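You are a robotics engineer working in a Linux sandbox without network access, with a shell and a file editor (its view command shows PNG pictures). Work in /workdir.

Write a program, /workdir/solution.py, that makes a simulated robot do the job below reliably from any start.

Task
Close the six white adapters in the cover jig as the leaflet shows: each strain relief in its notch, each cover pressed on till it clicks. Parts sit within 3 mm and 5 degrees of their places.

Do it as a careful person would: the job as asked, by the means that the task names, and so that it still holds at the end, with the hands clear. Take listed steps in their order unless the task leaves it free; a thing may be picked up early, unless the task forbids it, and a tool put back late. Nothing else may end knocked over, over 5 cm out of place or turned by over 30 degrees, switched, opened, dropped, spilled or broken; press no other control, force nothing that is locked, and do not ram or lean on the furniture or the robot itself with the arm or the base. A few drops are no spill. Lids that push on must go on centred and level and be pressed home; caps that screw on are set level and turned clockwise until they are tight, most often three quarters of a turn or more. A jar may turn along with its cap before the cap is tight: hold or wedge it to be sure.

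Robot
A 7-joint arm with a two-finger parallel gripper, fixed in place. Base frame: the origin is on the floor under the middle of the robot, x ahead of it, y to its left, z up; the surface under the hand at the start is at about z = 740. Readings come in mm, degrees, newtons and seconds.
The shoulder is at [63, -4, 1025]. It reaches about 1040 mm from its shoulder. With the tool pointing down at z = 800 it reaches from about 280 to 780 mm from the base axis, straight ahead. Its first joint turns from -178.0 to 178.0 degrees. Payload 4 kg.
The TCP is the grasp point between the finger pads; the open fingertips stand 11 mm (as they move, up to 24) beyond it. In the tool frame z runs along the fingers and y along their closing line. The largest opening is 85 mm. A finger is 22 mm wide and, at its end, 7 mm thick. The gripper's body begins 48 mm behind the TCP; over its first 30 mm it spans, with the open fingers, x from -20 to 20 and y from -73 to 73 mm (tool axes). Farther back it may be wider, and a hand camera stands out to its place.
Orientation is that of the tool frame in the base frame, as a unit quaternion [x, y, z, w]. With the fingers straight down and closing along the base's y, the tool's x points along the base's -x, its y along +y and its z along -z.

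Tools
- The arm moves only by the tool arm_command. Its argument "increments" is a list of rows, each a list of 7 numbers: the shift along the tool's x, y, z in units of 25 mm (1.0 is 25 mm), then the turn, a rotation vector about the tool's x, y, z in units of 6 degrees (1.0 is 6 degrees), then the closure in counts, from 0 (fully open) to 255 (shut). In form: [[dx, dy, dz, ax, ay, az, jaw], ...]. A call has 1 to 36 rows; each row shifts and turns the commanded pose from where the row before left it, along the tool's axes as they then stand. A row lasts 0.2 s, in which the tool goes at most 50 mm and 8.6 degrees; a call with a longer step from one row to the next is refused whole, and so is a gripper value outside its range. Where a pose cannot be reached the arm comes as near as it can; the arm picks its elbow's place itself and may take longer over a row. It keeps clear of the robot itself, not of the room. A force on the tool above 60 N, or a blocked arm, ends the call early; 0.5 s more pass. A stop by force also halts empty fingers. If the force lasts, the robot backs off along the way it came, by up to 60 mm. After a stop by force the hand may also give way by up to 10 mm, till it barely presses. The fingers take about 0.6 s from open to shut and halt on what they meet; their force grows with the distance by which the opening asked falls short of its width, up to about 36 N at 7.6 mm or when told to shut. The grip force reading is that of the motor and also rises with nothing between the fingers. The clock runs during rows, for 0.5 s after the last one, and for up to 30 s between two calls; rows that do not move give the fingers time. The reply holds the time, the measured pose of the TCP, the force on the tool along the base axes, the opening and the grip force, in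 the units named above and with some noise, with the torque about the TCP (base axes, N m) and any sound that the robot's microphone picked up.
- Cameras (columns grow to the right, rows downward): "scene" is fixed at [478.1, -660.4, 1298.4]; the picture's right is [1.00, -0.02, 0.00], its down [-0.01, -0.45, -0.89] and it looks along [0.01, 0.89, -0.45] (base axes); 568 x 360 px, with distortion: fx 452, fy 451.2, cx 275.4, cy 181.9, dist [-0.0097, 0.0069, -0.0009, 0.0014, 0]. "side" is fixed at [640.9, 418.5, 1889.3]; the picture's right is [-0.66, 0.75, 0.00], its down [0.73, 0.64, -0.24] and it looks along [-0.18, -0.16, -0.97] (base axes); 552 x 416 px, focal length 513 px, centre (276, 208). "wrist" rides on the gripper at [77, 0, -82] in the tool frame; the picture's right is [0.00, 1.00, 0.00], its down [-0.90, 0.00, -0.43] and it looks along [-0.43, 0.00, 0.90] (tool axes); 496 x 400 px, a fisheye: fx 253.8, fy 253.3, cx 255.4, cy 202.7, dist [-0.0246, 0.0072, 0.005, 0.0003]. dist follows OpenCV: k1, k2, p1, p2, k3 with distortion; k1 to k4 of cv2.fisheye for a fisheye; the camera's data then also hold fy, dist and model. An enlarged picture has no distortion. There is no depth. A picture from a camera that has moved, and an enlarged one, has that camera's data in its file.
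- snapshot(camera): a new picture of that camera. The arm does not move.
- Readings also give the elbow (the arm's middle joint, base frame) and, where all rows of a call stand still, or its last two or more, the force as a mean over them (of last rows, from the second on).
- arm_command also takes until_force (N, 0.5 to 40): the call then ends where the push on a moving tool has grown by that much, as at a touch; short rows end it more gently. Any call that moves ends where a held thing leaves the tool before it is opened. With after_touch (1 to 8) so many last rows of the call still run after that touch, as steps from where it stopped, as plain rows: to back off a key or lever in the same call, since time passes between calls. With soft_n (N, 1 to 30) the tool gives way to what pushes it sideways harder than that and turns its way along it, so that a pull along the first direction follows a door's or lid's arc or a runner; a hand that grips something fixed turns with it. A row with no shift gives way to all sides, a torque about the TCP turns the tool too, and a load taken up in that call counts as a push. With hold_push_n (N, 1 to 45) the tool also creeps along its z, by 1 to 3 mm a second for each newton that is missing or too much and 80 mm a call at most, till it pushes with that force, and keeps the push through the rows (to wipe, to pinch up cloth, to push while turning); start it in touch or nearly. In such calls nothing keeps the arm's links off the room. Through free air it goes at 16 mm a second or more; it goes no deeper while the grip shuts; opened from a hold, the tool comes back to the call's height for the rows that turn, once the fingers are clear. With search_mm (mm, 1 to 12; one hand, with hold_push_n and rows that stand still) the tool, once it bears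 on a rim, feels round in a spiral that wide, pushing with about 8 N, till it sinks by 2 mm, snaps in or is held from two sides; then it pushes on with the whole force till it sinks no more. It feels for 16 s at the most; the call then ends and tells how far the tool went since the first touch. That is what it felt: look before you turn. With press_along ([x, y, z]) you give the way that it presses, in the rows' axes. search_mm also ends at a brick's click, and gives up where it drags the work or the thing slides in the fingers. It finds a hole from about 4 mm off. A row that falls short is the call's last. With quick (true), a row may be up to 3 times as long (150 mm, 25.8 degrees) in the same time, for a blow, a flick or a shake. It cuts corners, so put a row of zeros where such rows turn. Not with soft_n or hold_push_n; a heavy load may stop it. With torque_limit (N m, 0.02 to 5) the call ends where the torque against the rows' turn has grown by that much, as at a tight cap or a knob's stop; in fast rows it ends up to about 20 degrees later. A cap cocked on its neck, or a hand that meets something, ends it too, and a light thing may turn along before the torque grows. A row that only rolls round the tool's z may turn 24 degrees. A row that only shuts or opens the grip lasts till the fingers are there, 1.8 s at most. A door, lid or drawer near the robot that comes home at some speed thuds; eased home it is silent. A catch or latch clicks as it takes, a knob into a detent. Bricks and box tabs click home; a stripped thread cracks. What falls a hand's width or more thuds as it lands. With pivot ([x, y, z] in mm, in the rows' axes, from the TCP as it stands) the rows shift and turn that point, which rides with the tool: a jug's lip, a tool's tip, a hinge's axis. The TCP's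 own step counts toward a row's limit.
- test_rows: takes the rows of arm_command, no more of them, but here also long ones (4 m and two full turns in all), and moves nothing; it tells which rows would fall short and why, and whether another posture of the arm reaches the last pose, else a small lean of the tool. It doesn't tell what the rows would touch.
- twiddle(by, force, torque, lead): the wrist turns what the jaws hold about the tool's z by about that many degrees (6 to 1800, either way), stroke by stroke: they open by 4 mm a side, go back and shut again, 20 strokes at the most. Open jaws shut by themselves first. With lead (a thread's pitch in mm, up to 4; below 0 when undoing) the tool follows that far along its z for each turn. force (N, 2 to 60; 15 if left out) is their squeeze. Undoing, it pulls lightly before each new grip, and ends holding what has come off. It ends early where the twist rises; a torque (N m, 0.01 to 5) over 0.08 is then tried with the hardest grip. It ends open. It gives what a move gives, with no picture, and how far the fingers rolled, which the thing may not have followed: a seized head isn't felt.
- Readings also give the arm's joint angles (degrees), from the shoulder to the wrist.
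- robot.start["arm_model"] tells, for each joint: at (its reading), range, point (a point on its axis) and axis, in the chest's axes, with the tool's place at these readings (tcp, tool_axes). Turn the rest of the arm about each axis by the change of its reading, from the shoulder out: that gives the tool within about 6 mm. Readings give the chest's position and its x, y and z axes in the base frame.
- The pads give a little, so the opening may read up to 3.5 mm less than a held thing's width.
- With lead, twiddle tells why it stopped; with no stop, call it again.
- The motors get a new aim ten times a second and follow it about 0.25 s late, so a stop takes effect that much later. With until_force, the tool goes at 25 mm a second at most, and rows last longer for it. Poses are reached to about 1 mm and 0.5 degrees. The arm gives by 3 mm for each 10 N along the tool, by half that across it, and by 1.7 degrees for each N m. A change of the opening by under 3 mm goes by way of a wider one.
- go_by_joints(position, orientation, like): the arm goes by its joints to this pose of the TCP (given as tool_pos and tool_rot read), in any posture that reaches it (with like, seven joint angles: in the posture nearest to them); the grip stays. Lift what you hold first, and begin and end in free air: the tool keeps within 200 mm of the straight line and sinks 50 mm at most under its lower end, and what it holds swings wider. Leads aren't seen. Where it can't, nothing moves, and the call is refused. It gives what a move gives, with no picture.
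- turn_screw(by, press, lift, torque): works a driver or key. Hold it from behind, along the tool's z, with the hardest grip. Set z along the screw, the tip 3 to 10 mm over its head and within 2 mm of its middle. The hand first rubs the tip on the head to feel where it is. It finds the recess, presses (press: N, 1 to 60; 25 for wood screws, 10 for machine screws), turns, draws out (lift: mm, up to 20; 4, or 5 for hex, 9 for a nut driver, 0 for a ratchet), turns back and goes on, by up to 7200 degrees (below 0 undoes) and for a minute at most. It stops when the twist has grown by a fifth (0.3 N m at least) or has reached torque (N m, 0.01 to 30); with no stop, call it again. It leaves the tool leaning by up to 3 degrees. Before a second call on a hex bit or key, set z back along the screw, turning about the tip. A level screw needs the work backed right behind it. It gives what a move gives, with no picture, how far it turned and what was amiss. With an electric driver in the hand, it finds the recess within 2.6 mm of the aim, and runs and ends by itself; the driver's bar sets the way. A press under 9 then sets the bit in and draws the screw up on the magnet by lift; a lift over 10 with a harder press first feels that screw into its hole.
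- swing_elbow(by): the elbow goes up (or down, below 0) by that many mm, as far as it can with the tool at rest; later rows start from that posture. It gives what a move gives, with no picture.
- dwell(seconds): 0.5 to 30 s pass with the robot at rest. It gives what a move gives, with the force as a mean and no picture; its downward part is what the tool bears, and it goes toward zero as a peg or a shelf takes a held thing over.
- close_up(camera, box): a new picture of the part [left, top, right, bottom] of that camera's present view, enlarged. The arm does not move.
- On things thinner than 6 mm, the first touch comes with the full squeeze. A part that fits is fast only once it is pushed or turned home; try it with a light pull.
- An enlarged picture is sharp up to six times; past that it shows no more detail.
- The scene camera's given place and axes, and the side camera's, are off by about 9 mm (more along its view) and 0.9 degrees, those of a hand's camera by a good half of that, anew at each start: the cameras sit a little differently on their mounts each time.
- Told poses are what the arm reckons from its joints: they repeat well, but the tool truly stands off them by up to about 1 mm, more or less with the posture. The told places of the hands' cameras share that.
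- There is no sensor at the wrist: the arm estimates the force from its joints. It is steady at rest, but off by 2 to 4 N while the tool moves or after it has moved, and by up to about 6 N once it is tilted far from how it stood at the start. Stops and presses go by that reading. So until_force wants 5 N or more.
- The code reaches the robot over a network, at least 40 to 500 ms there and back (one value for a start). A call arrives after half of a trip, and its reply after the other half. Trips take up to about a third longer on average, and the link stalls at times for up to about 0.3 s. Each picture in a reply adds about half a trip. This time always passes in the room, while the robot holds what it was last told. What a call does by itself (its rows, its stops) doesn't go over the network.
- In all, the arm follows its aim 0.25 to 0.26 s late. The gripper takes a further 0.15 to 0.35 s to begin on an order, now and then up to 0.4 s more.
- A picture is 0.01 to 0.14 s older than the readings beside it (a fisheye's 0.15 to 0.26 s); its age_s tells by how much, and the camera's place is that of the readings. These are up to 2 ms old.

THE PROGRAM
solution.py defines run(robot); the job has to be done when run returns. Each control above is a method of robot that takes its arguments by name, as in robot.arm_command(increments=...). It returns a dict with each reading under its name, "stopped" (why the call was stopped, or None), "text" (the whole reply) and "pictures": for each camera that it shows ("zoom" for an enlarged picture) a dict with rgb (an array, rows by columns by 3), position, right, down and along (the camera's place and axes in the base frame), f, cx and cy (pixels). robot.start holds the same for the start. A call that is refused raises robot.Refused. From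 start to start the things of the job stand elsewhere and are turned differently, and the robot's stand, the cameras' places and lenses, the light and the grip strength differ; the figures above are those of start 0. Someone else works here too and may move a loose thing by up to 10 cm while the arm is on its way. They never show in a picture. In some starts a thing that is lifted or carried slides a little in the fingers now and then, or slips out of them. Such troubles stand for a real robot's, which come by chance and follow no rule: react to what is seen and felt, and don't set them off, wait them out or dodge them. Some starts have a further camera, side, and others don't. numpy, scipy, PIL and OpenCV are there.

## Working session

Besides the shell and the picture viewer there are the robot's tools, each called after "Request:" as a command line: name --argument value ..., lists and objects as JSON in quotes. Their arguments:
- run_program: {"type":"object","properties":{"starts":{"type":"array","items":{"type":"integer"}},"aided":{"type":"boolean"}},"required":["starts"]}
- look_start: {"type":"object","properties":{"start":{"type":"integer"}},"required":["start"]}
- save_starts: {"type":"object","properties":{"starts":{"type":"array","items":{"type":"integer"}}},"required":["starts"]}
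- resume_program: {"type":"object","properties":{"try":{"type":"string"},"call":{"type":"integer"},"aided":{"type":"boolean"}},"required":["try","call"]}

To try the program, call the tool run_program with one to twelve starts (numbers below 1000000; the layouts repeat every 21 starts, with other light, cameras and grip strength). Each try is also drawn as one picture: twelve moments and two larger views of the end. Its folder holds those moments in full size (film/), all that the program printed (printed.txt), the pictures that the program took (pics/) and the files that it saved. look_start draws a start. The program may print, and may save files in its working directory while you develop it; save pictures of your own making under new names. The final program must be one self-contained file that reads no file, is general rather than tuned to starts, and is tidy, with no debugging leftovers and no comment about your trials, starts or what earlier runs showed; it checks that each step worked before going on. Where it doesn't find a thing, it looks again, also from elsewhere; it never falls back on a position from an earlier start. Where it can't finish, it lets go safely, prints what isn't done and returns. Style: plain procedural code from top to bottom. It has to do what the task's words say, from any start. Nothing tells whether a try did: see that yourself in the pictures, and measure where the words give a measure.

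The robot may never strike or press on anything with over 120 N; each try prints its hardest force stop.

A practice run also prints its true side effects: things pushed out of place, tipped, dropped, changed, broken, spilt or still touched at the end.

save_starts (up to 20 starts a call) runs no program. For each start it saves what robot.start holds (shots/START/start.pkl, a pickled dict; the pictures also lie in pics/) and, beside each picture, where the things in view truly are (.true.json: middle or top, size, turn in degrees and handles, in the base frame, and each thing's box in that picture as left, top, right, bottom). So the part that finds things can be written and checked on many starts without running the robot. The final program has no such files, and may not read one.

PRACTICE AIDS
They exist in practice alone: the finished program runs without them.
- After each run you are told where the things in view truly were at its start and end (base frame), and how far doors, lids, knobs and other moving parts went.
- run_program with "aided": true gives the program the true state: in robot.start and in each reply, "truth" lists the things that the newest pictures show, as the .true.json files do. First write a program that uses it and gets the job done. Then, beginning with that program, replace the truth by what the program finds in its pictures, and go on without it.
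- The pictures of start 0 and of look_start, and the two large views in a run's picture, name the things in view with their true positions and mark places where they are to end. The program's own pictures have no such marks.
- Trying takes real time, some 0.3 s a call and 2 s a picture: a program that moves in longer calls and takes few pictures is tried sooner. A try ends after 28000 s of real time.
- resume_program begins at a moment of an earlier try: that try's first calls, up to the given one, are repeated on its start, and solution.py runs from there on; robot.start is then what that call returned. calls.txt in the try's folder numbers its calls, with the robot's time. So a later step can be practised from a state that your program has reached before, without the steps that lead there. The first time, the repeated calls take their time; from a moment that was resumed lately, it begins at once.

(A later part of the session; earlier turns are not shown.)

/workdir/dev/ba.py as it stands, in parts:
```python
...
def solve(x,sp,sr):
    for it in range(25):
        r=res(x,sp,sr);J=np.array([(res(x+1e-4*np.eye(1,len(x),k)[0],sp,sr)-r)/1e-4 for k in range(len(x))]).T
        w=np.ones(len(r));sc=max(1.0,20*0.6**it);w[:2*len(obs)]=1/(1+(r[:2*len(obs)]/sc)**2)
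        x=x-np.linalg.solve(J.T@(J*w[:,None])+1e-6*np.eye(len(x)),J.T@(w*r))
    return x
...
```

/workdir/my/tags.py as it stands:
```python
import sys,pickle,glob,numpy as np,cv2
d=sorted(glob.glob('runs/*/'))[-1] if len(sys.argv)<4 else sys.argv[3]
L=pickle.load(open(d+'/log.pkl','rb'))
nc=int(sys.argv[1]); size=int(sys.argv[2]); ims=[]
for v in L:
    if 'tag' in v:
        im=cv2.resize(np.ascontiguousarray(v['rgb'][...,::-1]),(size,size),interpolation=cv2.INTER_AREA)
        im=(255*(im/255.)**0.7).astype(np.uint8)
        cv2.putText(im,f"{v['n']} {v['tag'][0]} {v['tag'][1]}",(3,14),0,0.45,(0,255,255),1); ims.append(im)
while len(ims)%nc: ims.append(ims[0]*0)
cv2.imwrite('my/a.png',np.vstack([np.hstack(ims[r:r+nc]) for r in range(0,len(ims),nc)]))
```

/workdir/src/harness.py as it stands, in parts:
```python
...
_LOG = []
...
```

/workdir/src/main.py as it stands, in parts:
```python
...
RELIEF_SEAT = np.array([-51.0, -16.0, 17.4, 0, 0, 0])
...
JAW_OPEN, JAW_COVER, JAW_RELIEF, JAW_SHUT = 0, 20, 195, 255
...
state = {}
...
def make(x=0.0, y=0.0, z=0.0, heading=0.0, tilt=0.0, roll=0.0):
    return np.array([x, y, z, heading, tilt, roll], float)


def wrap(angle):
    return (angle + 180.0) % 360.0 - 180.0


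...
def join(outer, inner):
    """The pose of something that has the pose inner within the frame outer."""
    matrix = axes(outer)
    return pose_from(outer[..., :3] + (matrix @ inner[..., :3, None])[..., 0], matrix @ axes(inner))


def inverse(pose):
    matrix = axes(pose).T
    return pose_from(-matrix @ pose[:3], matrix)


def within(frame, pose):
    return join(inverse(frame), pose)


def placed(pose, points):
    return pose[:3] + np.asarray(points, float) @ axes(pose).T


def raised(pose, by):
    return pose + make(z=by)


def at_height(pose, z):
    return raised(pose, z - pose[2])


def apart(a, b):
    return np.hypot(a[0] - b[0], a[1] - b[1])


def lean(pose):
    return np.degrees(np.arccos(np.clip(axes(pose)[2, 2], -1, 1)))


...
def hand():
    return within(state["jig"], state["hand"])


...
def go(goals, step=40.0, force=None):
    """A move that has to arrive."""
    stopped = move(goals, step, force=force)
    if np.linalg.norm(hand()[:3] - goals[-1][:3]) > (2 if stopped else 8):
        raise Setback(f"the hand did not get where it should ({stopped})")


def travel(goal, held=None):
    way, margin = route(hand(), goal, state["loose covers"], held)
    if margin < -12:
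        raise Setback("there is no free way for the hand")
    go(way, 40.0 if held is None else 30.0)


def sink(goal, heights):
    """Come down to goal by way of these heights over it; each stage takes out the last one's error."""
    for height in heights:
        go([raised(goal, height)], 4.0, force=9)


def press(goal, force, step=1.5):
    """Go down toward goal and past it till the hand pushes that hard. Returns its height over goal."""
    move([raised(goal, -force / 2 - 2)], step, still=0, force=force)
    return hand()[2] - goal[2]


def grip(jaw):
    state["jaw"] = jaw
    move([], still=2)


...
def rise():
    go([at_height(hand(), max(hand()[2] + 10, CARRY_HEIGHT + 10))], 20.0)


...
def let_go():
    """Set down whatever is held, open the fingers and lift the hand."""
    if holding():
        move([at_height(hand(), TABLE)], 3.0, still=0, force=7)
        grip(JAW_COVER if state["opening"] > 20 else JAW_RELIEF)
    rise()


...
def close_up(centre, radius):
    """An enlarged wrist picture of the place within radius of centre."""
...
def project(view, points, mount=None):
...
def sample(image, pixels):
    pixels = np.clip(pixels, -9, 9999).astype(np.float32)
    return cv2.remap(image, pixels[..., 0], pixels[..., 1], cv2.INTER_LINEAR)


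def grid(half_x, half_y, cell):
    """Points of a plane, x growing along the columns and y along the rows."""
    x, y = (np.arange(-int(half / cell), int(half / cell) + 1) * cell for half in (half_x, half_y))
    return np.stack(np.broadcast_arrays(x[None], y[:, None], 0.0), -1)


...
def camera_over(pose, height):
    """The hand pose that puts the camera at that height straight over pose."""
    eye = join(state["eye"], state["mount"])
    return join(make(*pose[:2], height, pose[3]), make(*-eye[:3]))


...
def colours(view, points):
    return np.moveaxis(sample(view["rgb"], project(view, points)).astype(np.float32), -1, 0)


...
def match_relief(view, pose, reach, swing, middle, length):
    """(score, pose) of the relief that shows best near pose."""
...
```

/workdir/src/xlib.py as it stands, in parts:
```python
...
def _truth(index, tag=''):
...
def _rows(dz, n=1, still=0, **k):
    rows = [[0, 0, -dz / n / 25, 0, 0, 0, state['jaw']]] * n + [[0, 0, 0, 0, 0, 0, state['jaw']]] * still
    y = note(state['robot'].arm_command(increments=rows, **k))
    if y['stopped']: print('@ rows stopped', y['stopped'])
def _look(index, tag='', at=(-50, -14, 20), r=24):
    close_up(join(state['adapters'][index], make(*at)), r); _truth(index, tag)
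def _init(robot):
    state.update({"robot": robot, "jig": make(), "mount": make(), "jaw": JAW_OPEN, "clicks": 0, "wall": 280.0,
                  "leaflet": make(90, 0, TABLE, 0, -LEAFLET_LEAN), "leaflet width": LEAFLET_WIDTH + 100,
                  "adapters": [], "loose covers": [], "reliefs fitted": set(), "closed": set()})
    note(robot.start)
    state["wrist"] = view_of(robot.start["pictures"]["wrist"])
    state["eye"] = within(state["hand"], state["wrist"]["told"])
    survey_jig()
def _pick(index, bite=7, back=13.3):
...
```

View /workdir/runs/022_start1/film.png

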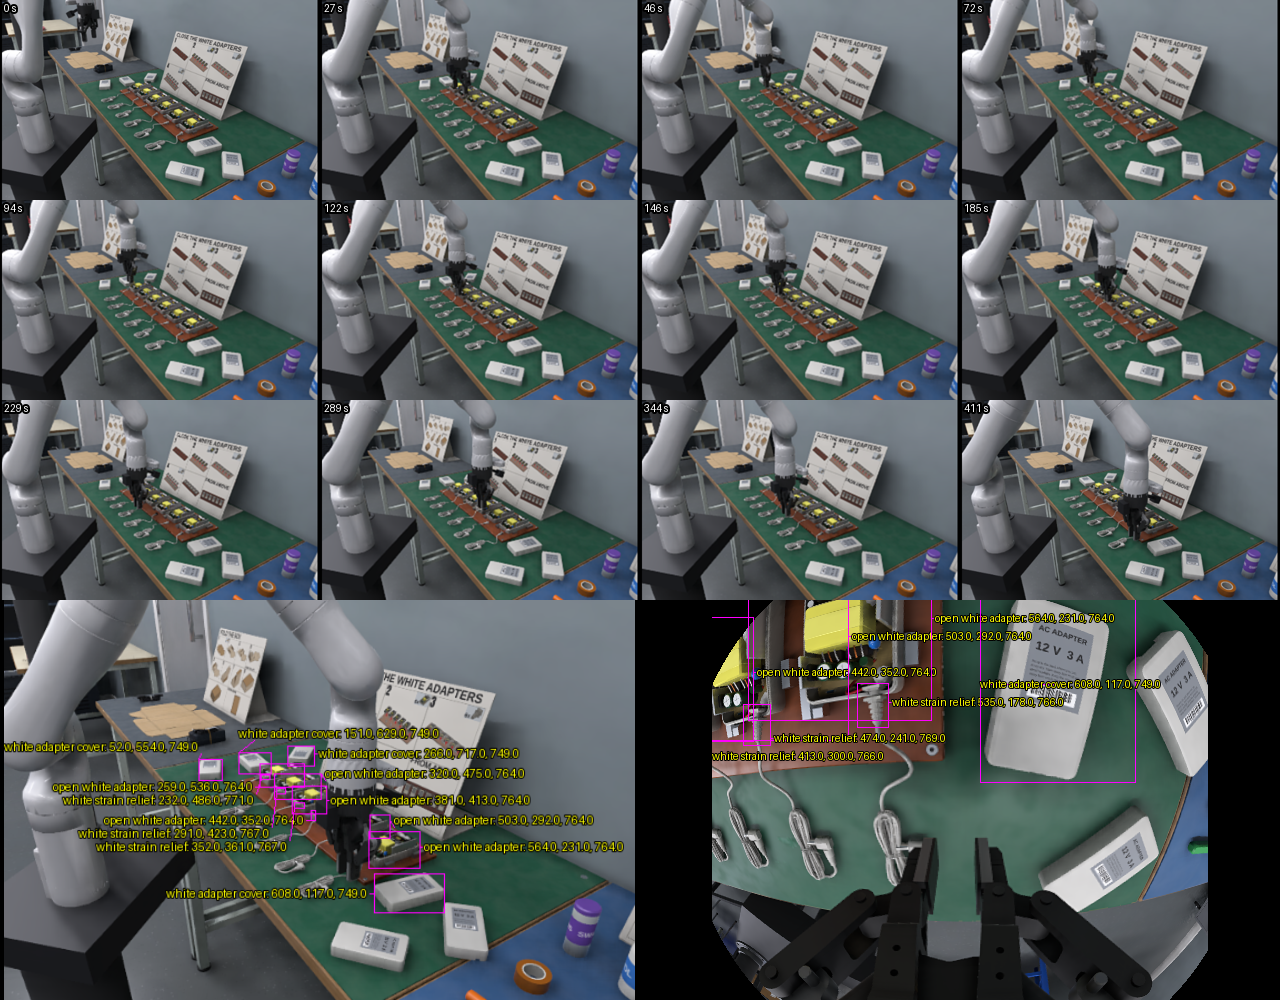

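```bash
cd /workdir; cat my/t5.py; cat > my/t6.py <<'EOF'
import pickle,sys,numpy as np,cv2
exec(open('src/main.py').read())
np.set_printoptions(precision=2,suppress=True,linewidth=200)
L=pickle.load(open('runs/022_start1/log.pkl','rb'))
P=[v for v in L if 'pair' in v]
ims=[]
for a,b in zip(P[::2],P[1::2]):
    state['jig'],state['mount']=a['jig'],a['mount']
    seat=join(a['adapters'][a['pair']],RELIEF_SEAT)
    hs=[match_relief(v,seat,4.5,16,-10,15) for v in (a,b)]
    print(a['n'],a['pair'],[(round(s,2),within(seat,h)[:4]) for s,h in hs])
    if a['n'] in (26,34,42,58):
        ims.append(np.vstack([a['rgb'],b['rgb']])[...,::-1])
cv2.imwrite('my/a.png',(255*(np.hstack(ims)/255.)**0.7).astype(np.uint8))
EOF
python3 my/t6.py
```

```text
import sys,pickle,glob,itertools,numpy as np
sys.path[:0]=['src']
from main import *
np.set_printoptions(precision=2,suppress=True,linewidth=200)
L=pickle.load(open('runs/021_start1/log.pkl','rb'))
ims=[];prof=[]
for n,i in((15,0),(23,1),(31,2),(39,3),(47,4),(55,5)):
    v=L[n];state['jig']=v['jig'];state['mount']=v['mount'];a=v['adapters'][i]
    s,p=match_relief(v,at_height(join(a,RELIEF_SEAT+make(-18)),4.85),28,180,-6,24)
    g=grid(13,7,0.02)+[-7,0,0]
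    im=sample(v['rgb'],project(v,placed(p,g))); ims.append(im)
    red=im[...,0].astype(float)-im[...,1]
    prof.append(red)
m=np.mean(ims,0).astype(np.uint8)
for x in range(-20,7):
    u=int((x+20)/0.02); cv2.line(m,(u,0),(u,25 if x%5 else 60),(255,255,0),1)
for y in range(-7,8):
    u=int((y+7)/0.02); cv2.line(m,(0,u),(25 if y%5 else 60,u),(255,255,0),1)
cv2.imwrite('my/a.png',m[...,::-1])
r=np.mean(prof,0); bg=np.median(r[:30],0); 
w=(1-np.clip(r/ (np.maximum(r[:20].mean(0),r[-20:].mean(0))*0.8),0,1)>0.4).sum(0)*0.01
print([(round(-20+k*0.02,1),round(w[k],2)) for k in range(75,1250,15)])
18 0 [(0.91, array([ 0.46, -2.36,  0.  , -0.5 ])), (0.9, array([-0.08,  3.13,  0.  , -5.  ]))]
20 0 [(0.92, array([ 1.24, -3.1 ,  0.  , -3.  ])), (0.91, array([ 0.09,  2.53,  0.  , -8.5 ]))]
26 1 [(0.92, array([-1.54, -1.08,  0.  ,  5.5 ])), (0.93, array([-1.45,  0.51,  0.  ,  3.  ]))]
28 1 [(0.93, array([-0.87, -0.81,  0.  ,  5.5 ])), (0.93, array([-0.64,  1.12,  0.  ,  0.5 ]))]
34 2 [(0.93, array([-1.87, -0.79,  0.  , -1.  ])), (0.93, array([-0.99,  1.01,  0.  , -5.  ]))]
36 2 [(0.93, array([-1.32, -1.58,  0.  ,  0.5 ])), (0.93, array([-0.62, -0.05,  0.  , -5.  ]))]
42 3 [(0.92, array([-1.51, -1.38,  0.  ,  6.5 ])), (0.93, array([-1.41, -0.13,  0.  ,  3.5 ]))]
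44 3 [(0.93, array([-1.01, -1.63,  0.  ,  5.5 ])), (0.93, array([-0.89, -0.3 ,  0.  ,  1.  ]))]
50 4 [(0.94, array([-0.86, -2.84,  0.  , -2.5 ])), (0.93, array([-0.79,  0.85,  0.  , -8.5 ]))]
52 4 [(0.93, array([-0.22, -2.24,  0.  , -3.5 ])), (0.93, array([-0.23,  1.67,  0.  , -9.  ]))]
58 5 [(0.92, array([-1.15, -1.41,  0.  ,  6.5 ])), (0.93, array([-1.28, -0.12,  0.  ,  3.5 ]))]
60 5 [(0.92, array([-1.32, -1.81,  0.  ,  6.5 ])), (0.93, array([-1.34, -0.28,  0.  ,  3.  ]))]
```

View /workdir/my/a.png

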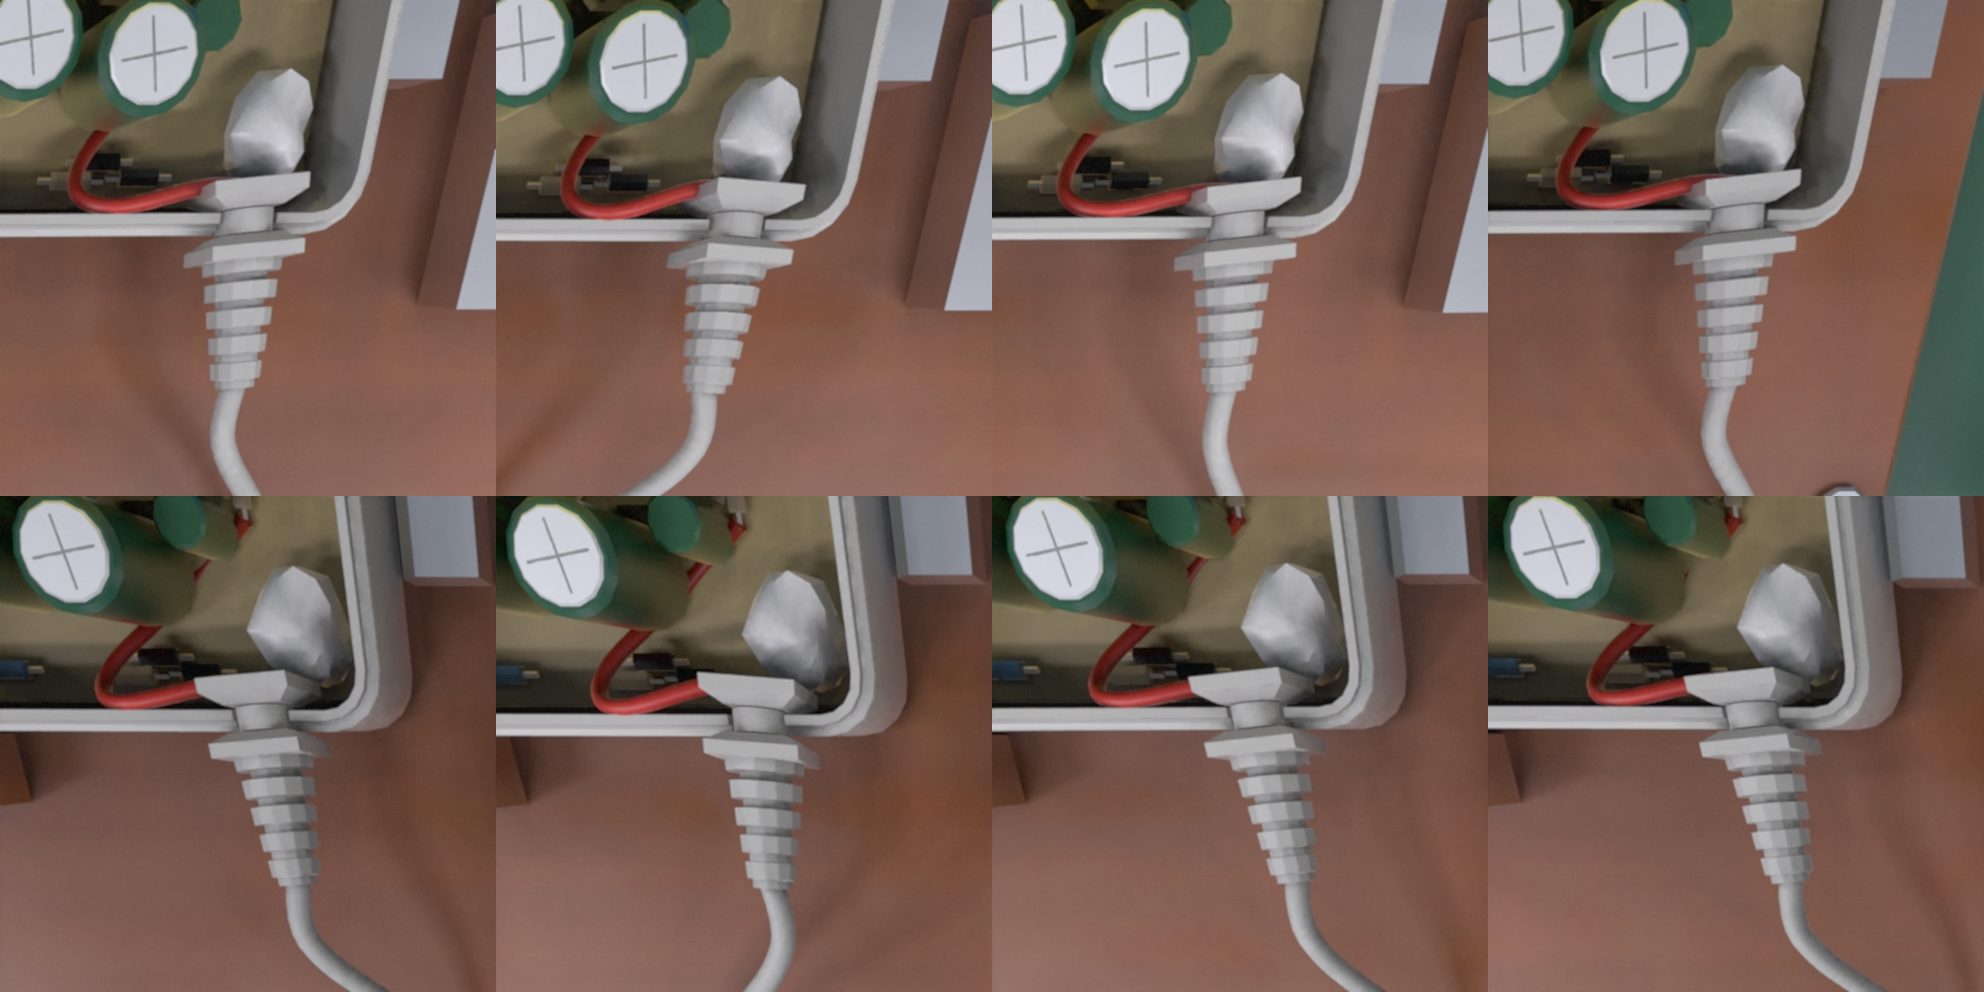

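```bash
cd /workdir; cat > my/t7.py <<'EOF'
import pickle,sys,numpy as np,cv2
exec(open('src/main.py').read())
np.set_printoptions(precision=2,suppress=True,linewidth=200)
L=pickle.load(open('runs/022_start1/log.pkl','rb'))
ims=[]
for n in (26,34,42,58):
    col=[]
    for v in (L[n],L[n+1]):
        state['jig'],state['mount']=v['jig'],v['mount']
        seat=join(v['adapters'][v['pair']],RELIEF_SEAT)
        c=0.06
        g=grid(15,13,c)+[-7,0,0]
        im=sample(v['rgb'],project(v,placed(seat,g)))
        im=(255*(im/255.)**0.7).astype(np.uint8)
        h,w=im.shape[:2]
        cv2.line(im,(0,h//2),(w,h//2),(255,255,0),1)
        u=int(22/c); cv2.line(im,(u,0),(u,h),(255,255,0),1)
        col.append(np.ascontiguousarray(im.transpose(1,0,2)[::-1,::-1]))
        print(n,within(seat,join(within(state['jig'],v['told']),state['mount']))[:3],v['adapters'][v['pair']])
    ims.append(np.vstack(col))
cv2.imwrite('my/a.png',np.hstack(ims)[...,::-1])
EOF
python3 my/t7.py
```

```text
26 [ -2.16  49.92 132.35] [ -4.69 127.63  -0.16  -0.03   0.     0.  ]
26 [ -0.43 -49.65 132.86] [ -4.69 127.63  -0.16  -0.03   0.     0.  ]
34 [ -1.3   50.74 132.73] [-4.8  41.44 -0.02 -0.04  0.    0.  ]
34 [ -1.59 -49.03 132.23] [-4.8  41.44 -0.02 -0.04  0.    0.  ]
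42 [ -0.75  51.15 132.34] [ -4.83 -44.38   0.2   -0.05   0.     0.  ]
42 [ -2.11 -50.16 132.74] [ -4.83 -44.38   0.2   -0.05   0.     0.  ]
58 [ -1.22  49.96 132.36] [  -4.97 -216.42   -0.18   -0.06    0.      0.  ]
58 [ -1.52 -49.98 132.77] [  -4.97 -216.42   -0.18   -0.06    0.      0.  ]
```

View /workdir/my/a.png

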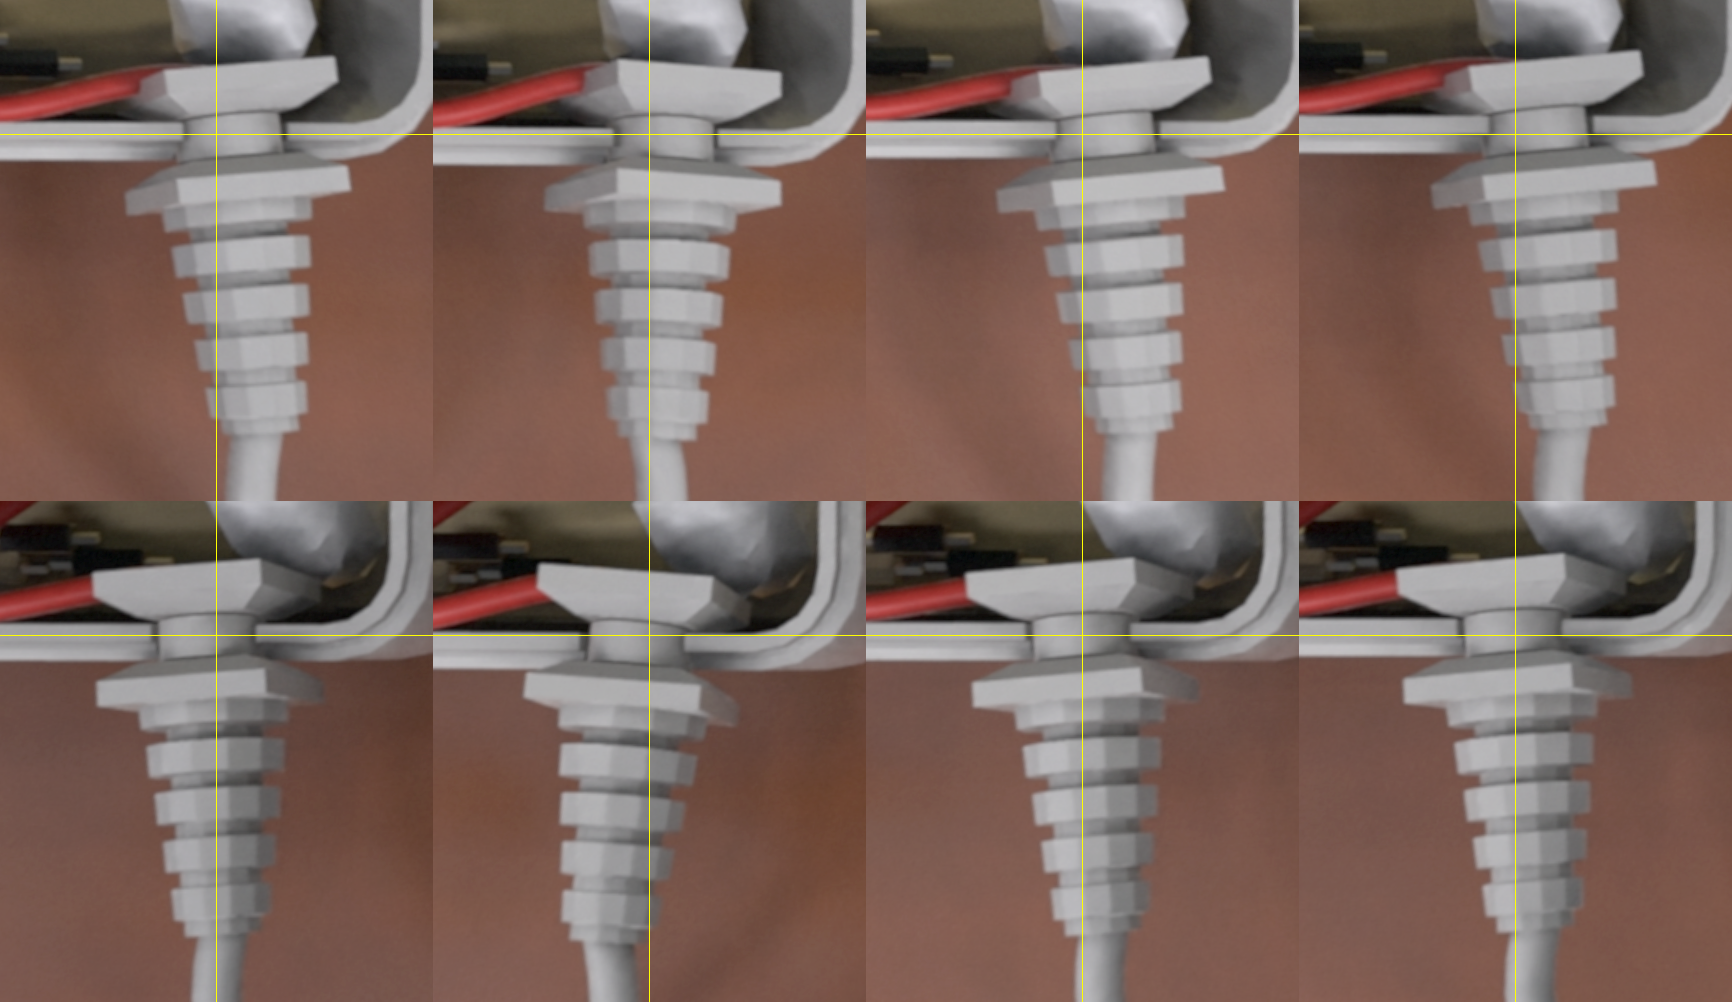

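```bash
cd /workdir; cat > src/gauge.py <<'EOF'

def relief_edges(view, seat):
    """The left and right outline of a relief's outer part against the brown plate, as seen on the plane of its seat."""
    cell = 0.08
    points = grid(9, 11, cell) + [-10.5, 0, 0]
    red, green, _ = colours(view, placed(seat, points))
    redness = cv2.GaussianBlur((red - green) / (red + green + 10), (0, 0), 1.0)
    white, brown = np.percentile(redness, (10, 60))
    cover = np.clip(((brown + white) / 2 - redness) / (brown - white) * 3 + 0.5, 0, 1)
    _, labels, stats, _ = cv2.connectedComponentsWithStats((cover > 0.05).astype(np.uint8))
    cover *= labels == 1 + stats[1:, cv2.CC_STAT_AREA].argmax()
    middle = (cover * points[..., 1]).sum(0) / np.maximum(cover.sum(0), 1)
    return points[0, :, 0], middle, cover.sum(0) * cell / 2


def gauge(views, seat):
    lines, slopes, spans, places, fits = [], [], [], [], []
    for view in views:
        x, middle, half = relief_edges(view, seat)
        ribs = (x > -16) & (x < -6)
        line = np.polyfit(x[ribs], middle[ribs], 1)
        eye = within(seat, join(within(state["jig"], view["told"]), state["mount"]))
        flange = (x > -6) & (x < -2)
        lines.append(line)
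        slopes.append(eye[1] / eye[2])
        spans.append(np.percentile((middle + half)[flange], 85) - np.percentile((middle - half)[flange], 15))
        places.append(x[flange][np.argmax(cv2.GaussianBlur(half, (0, 0), 5).ravel()[flange])] + 3.25)
        fits.append((np.std(middle[ribs] - np.polyval(line, x[ribs])), half[ribs].mean()))
    (yaw, y), (pitch, z) = np.linalg.solve(np.c_[[1, 1], np.negative(slopes)], lines)
    roll = (spans[0] - spans[1]) / 0.213
    return make(np.mean(places), y, z, *np.degrees(np.arctan([yaw, pitch])), roll), np.array(fits).ravel(), spans
EOF
cat > my/t6.py <<'EOF'
import pickle,sys,numpy as np,cv2
exec(open('src/main.py').read()); exec(open('src/gauge.py').read())
np.set_printoptions(precision=2,suppress=True,linewidth=200)
L=pickle.load(open('runs/022_start1/log.pkl','rb'))
P=[v for v in L if 'pair' in v]
for a,b in zip(P[::2],P[1::2]):
    state['jig'],state['mount']=a['jig'],a['mount']
    ad=a['adapters'][a['pair']]; seat=join(ad,RELIEF_SEAT)
    g=gauge((a,b),seat)
    ts=[t for t in b['truth'] if 'relief' in t['name'] and apart(placed(inverse(state['jig']),t['centre']),seat)<30][0]
    print(a['n'],a['pair'],g[0],'lean %.1f'%lean(g[0]),g[1],np.array(g[2]),'| yaw %.0f'%wrap(ts['yaw']+90-state['jig'][3]-ad[3]),'tilt',ts['tilt'],ts['centre'][2])
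EOF
python3 my/t6.py
```

```text
18 0 [ 1.23  0.24  7.43 -3.42 -3.97  0.22] lean 4.0 [0.15 3.02 0.19 2.98] [8.73 8.69] | yaw -5 tilt 6 771.0
20 0 [-0.45 -0.18  7.68 -5.45 -4.95  0.11] lean 5.0 [0.19 3.   0.25 3.03] [8.73 8.7 ] | yaw -7 tilt 6 771.0
26 1 [-0.01 -0.26  1.63  3.79 -4.61 -0.42] lean 4.6 [0.26 3.34 0.22 3.31] [13.48 13.57] | yaw 4 tilt 6 766.0
28 1 [ 0.71  0.3   2.06  3.43 -7.63 -2.15] lean 7.9 [0.21 3.34 0.11 3.32] [13.39 13.85] | yaw 3 tilt 8 767.0
34 2 [ 1.23 -0.09  1.54 -3.53 -7.91  7.13] lean 10.6 [0.14 3.39 0.3  3.34] [14.23 12.71] | yaw -4 tilt 9 767.0
36 2 [ 0.11 -0.86  1.77 -2.19 -7.21  5.22] lean 8.9 [0.08 3.39 0.22 3.33] [14.09 12.98] | yaw -3 tilt 9 767.0
42 3 [ 0.07 -0.74  1.4   4.37 -3.86  0.16] lean 3.9 [0.27 3.34 0.25 3.3 ] [13.6  13.57] | yaw 5 tilt 4 766.0
44 3 [ 0.51 -0.87  1.44  3.34 -6.26 -2.31] lean 6.7 [0.22 3.31 0.13 3.3 ] [13.26 13.75] | yaw 4 tilt 8 766.0
50 4 [ 0.95 -1.29  4.54 -6.42 -7.99 10.94] lean 13.5 [0.21 3.46 0.31 3.39] [14.59 12.26] | yaw -7 tilt 9 769.0
52 4 [ 1.23 -0.54  4.99 -7.14 -8.02 12.72] lean 15.0 [0.25 3.34 0.32 3.32] [14.07 11.36] | yaw -7 tilt 7 769.0
58 5 [ 0.31 -0.68  1.54  4.77 -3.87 -1.26] lean 4.1 [0.25 3.32 0.25 3.34] [13.45 13.72] | yaw 5 tilt 5 766.0
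60 5 [ 0.15 -1.02  1.74  4.23 -4.96 -0.32] lean 5.0 [0.27 3.34 0.22 3.35] [13.55 13.61] | yaw 5 tilt 6 766.0
```

```bash
cd /workdir; python3 - <<'EOF'
s=open('src/xlib.py').read()
s=s[:s.index('RIBS =')]
s+=open('src/gauge.py').read()
s+='''
def _aim(target, roll, distance=150, heading=0, tilt=0):
    return join(make(*target[:3], heading, tilt, roll), inverse(join(make(*state["eye"][:3]), make(z=-distance))))
def _side(index, tag='', roll=55, r=55):
    target = join(state['adapters'][index], RELIEF_SEAT + make(-30, 0, -3))
    travel(_aim(target, roll, 175)); close_up(target, r); _LOG[-1]['tag'] = (index, tag)
def _top(index, tag='', r=62):
    target = join(state['adapters'][index], RELIEF_SEAT + make(-35, 0, -3))
    travel(camera_over(target, 170)); close_up(target, r); _truth(index, tag)
def _measure(index, tag=''):
    seat = join(state['adapters'][index], RELIEF_SEAT); views = []
    for aside in (50, -50):
        travel(camera_over(join(seat, make(-2.5, aside)), 150))
        views.append(close_up(join(seat, make(-8)), 18)); _LOG[-1]['pair'] = index
    try: g = gauge(views, seat)[0]
    except Exception as e: g = make()
    _truth(index, tag + f" G {np.round(g,1)} ::")
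    _LOG[-1]['tag'] = (index, tag)
    return g
def _down(goal):
    sink(goal, (8,))
    press(goal, 7, 0.7)
    _rows(-3 - max(0, hand()[2] - goal[2]), 3, 2); _rows(3, 2, 1)
'''
open('src/xlib.py','w').write(s)
EOF
cat > src/x3.py <<'EOF'
def _run(robot):
    _init(robot)
    for index in range(6):
        try:
            if index < 2: _side(index, 'start'); _top(index, 'start')
            adapter, held = _pick(index)
            seat = join(adapter, RELIEF_SEAT)
            at = lambda *p: join(join(seat, make(*p)), inverse(held))
            if index == 0:
                go([raised(hand(), 25)], 6.0); _look(index, 'up', (-65, -14, 28), 40); grip(JAW_RELIEF); _look(index, 'let go', (-65, -14, 28), 40); rise()
            elif index == 1:
                go([raised(hand(), 5)], 6.0); go([hand() + make(0, -15, 0)], 6.0); _look(index, 'aside', (-65, -24, 12), 40); grip(JAW_RELIEF); _look(index, 'let go', (-65, -24, 12), 40); rise()
            elif index == 2:
                path = [(0, 0, 14), (3, 12, 14), (3, 0, 12), (0, 0, 11)]
                go([at_height(hand(), at(*path[0])[2])] + [at(*p) for p in path], 6.0); _look(index, 'over', (-48, -14, 24)); grip(JAW_RELIEF); _look(index, 'let go', (-48, -14, 24)); rise()
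            else:
                path = [(0, 0, 24), (3, 14, 24), (3, 14, 14)]
                if index == 3: path += [(3, 10, 16, 0, 20), (3, 5, 18, 0, 40), (3, 0, 14, 0, 20), (3, 0, 12)]
                if index == 4: path += [(3, 10, 16, 0, -20), (3, 5, 18, 0, -40), (3, 0, 14, 0, -20), (3, 0, 12)]
                if index == 5: path += [(3, 14, 22), (22, 8, 22), (3, 8, 22), (3, 0, 12)]
                path += [(0, 0, 11)]
                go([at_height(hand(), at(*path[0])[2])] + [at(*p) for p in path], 6.0); _look(index, 'over', (-48, -14, 24))
                _down(at(0, 0, 0))
                grip(JAW_RELIEF); _look(index, 'released')
                rise()
                _measure(index, 'first')
            _top(index, 'end'); _side(index, 'end')
        except Setback as e:
            print('@ Setback', e); let_go()
EOF
cat src/main.py src/harness.py src/xlib.py src/x3.py > solution.py
```

```text
(no output)
```

Request:
run_program --starts '[1]' --aided true

```text
start 1: the program ran to its end; ended at 288 s after 166 calls; force stops 0; side effects: none; picture: runs/023_start1/film.png
truly, at the start (base frame, mm): open white adapter middle [260.0, 535.0, 764.0], turned -45.0 degrees; open white adapter middle [320.0, 474.0, 764.0], turned -45.0 degrees; open white adapter middle [381.0, 414.0, 764.0], turned -45.0 degrees; open white adapter middle [442.0, 353.0, 764.0], turned -45.0 degrees; open white adapter middle [503.0, 292.0, 764.0], turned -45.0 degrees; open white adapter middle [564.0, 231.0, 764.0], turned -45.0 degrees; white strain relief middle [212.0, 472.0, 753.0], turned -57.0 degrees; white strain relief middle [276.0, 407.0, 753.0], turned -35.0 degrees; white strain relief middle [334.0, 350.0, 753.0], turned -53.0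 degrees; white strain relief middle [399.0, 285.0, 753.0], turned -31.0 degrees; white strain relief middle [455.0, 228.0, 753.0], turned -55.0 degrees; white strain relief middle [520.0, 164.0, 753.0], turned -36.0 degrees; white adapter cover middle [52.0, 554.0, 749.0], turned 23.0 degrees; white adapter cover middle [151.0, 629.0, 749.0], turned 41.0 degrees; white adapter cover middle [266.0, 717.0, 749.0], turned -177.0 degrees; white adapter cover middle [608.0, 117.0, 749.0], turned -55.0 degrees
truly, at the end (base frame, mm): open white adapter middle [260.0, 535.0, 764.0], turned -45.0 degrees; open white adapter middle [320.0, 474.0, 764.0], turned -45.0 degrees; open white adapter middle [381.0, 414.0, 764.0], turned -45.0 degrees; open white adapter middle [441.0, 352.0, 764.0], turned -45.0 degrees; open white adapter middle [503.0, 291.0, 764.0], turned -45.0 degrees; open white adapter middle [563.0, 231.0, 764.0], turned -45.0 degrees; white strain relief middle [212.0, 475.0, 753.0], turned -56.0 degrees; white strain relief middle [285.0, 399.0, 753.0], turned -42.0 degrees; white strain relief middle [349.0, 368.0, 771.0], turned -46.0 degrees; white strain relief middle [416.0, 305.0, 768.0], turned -43.0 degrees; white strain relief middle [473.0, 240.0, 767.0], turned -47.0 degrees; white strain relief middle [535.0, 179.0, 768.0], turned -41.0 degrees; white adapter cover middle [52.0, 554.0, 749.0], turned 23.0 degrees; white adapter cover middle [151.0, 629.0, 749.0], turned 41.0 degrees; white adapter cover middle [266.0, 717.0, 749.0], turned -177.0 degrees; white adapter cover middle [608.0, 117.0, 749.0], turned -55.0 degrees
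```

```bash
cd /workdir; python3 my/tags.py 6 320 runs/023_start1; grep '@' runs/023_start1/printed.txt
```

```text
@ 0 start view 15 [-83.4 -10.8   4.9] yaw -12 tilt 0 z [748.0, 758.0]
@ 0 picked [-21.9 3.96 -12.55 -11.5 -0 0] held [14.46 0 -22.31 0 0 0]
@ 0 up view 18 [-80.  -10.6  29.7] yaw -12 tilt 1 z [773.0, 782.0]
@ 0 let go view 19 [-77.9  -8.5   4.7] yaw -11 tilt 0 z [748.0, 758.0]
@ 0 end view 20 [-77.9  -8.5   4.7] yaw -11 tilt 0 z [748.0, 758.0]
@ 1 start view 23 [-84.2 -16.    4.9] yaw 10 tilt 0 z [748.0, 758.0]
@ 1 picked [-20.91 0.37 -12.55 10 -0 0] held [12.76 -0 -22.32 0 0 -0]
@ 1 aside view 26 [-79.7 -31.5   8.9] yaw 10 tilt 0 z [752.0, 762.0]
@ 1 let go view 27 [-79.  -28.    4.9] yaw 3 tilt 0 z [748.0, 758.0]
@ 1 end view 28 [-79.  -28.    4.9] yaw 3 tilt 0 z [748.0, 758.0]
@ 2 picked [-20.69 3.1 -12.55 -7.5 -0 0] held [13.82 -0 -22.47 -0 -0 0]
@ 2 over view 32 [-59.  -15.5  28.4] yaw -1 tilt 0 z [771.0, 781.0]
@ 2 let go view 33 [-55.4  -9.1  23.4] yaw -1 tilt 1 z [766.0, 776.0]
@ 2 end view 34 [-55.4  -9.1  23.4] yaw -1 tilt 1 z [766.0, 776.0]
@ 3 picked [-20.97 -0.26 -12.55 14 -0 0] held [13.04 0 -23.07 0 -0 0]
@ 3 over view 38 [-58.5 -15.   28.5] yaw 0 tilt 0 z [771.0, 781.0]
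@ 3 released view 39 [-52.8 -15.   20.5] yaw 2 tilt 3 z [763.0, 774.0]
@ 3 first G [ 1.2 -0.7  5.5 -3.   8.2  0.2] :: view 41 [-52.8 -15.   20.5] yaw 2 tilt 3 z [763.0, 774.0]
@ 3 end view 42 [-52.8 -15.   20.5] yaw 2 tilt 3 z [763.0, 774.0]
@ 4 picked [-20.82 3.36 -12.55 -9.5 -0 0] held [12.57 0 -22.34 0 -0 0]
@ 4 over view 46 [-58.4 -15.2  28.4] yaw 0 tilt 0 z [771.0, 781.0]
@ 4 released view 47 [-58.4 -15.2  19.4] yaw -2 tilt 9 z [760.0, 773.0]
@ 4 first G [ 0.6 -0.5  1.8 -0.9 -6.9  7.6] :: view 49 [-58.4 -15.2  19.4] yaw -2 tilt 9 z [760.0, 773.0]
@ 4 end view 50 [-58.4 -15.2  19.4] yaw -2 tilt 9 z [760.0, 773.0]
@ 5 picked [-21.02 0.48 -12.55 9 -0 0] held [13.49 -0 -22.94 -0 -0 -0]
@ 5 over view 54 [-58.3 -15.4  28.2] yaw 0 tilt 1 z [771.0, 781.0]
@ 5 released view 55 [-57.6 -16.2  20.2] yaw 4 tilt 9 z [762.0, 775.0]
@ 5 first G [ 0.6 -0.4  3.7  4.  -5.8 -7.3] :: view 57 [-57.6 -16.2  20.2] yaw 4 tilt 9 z [762.0, 775.0]
@ 5 end view 58 [-57.6 -16.2  20.2] yaw 4 tilt 9 z [762.0, 775.0]
```

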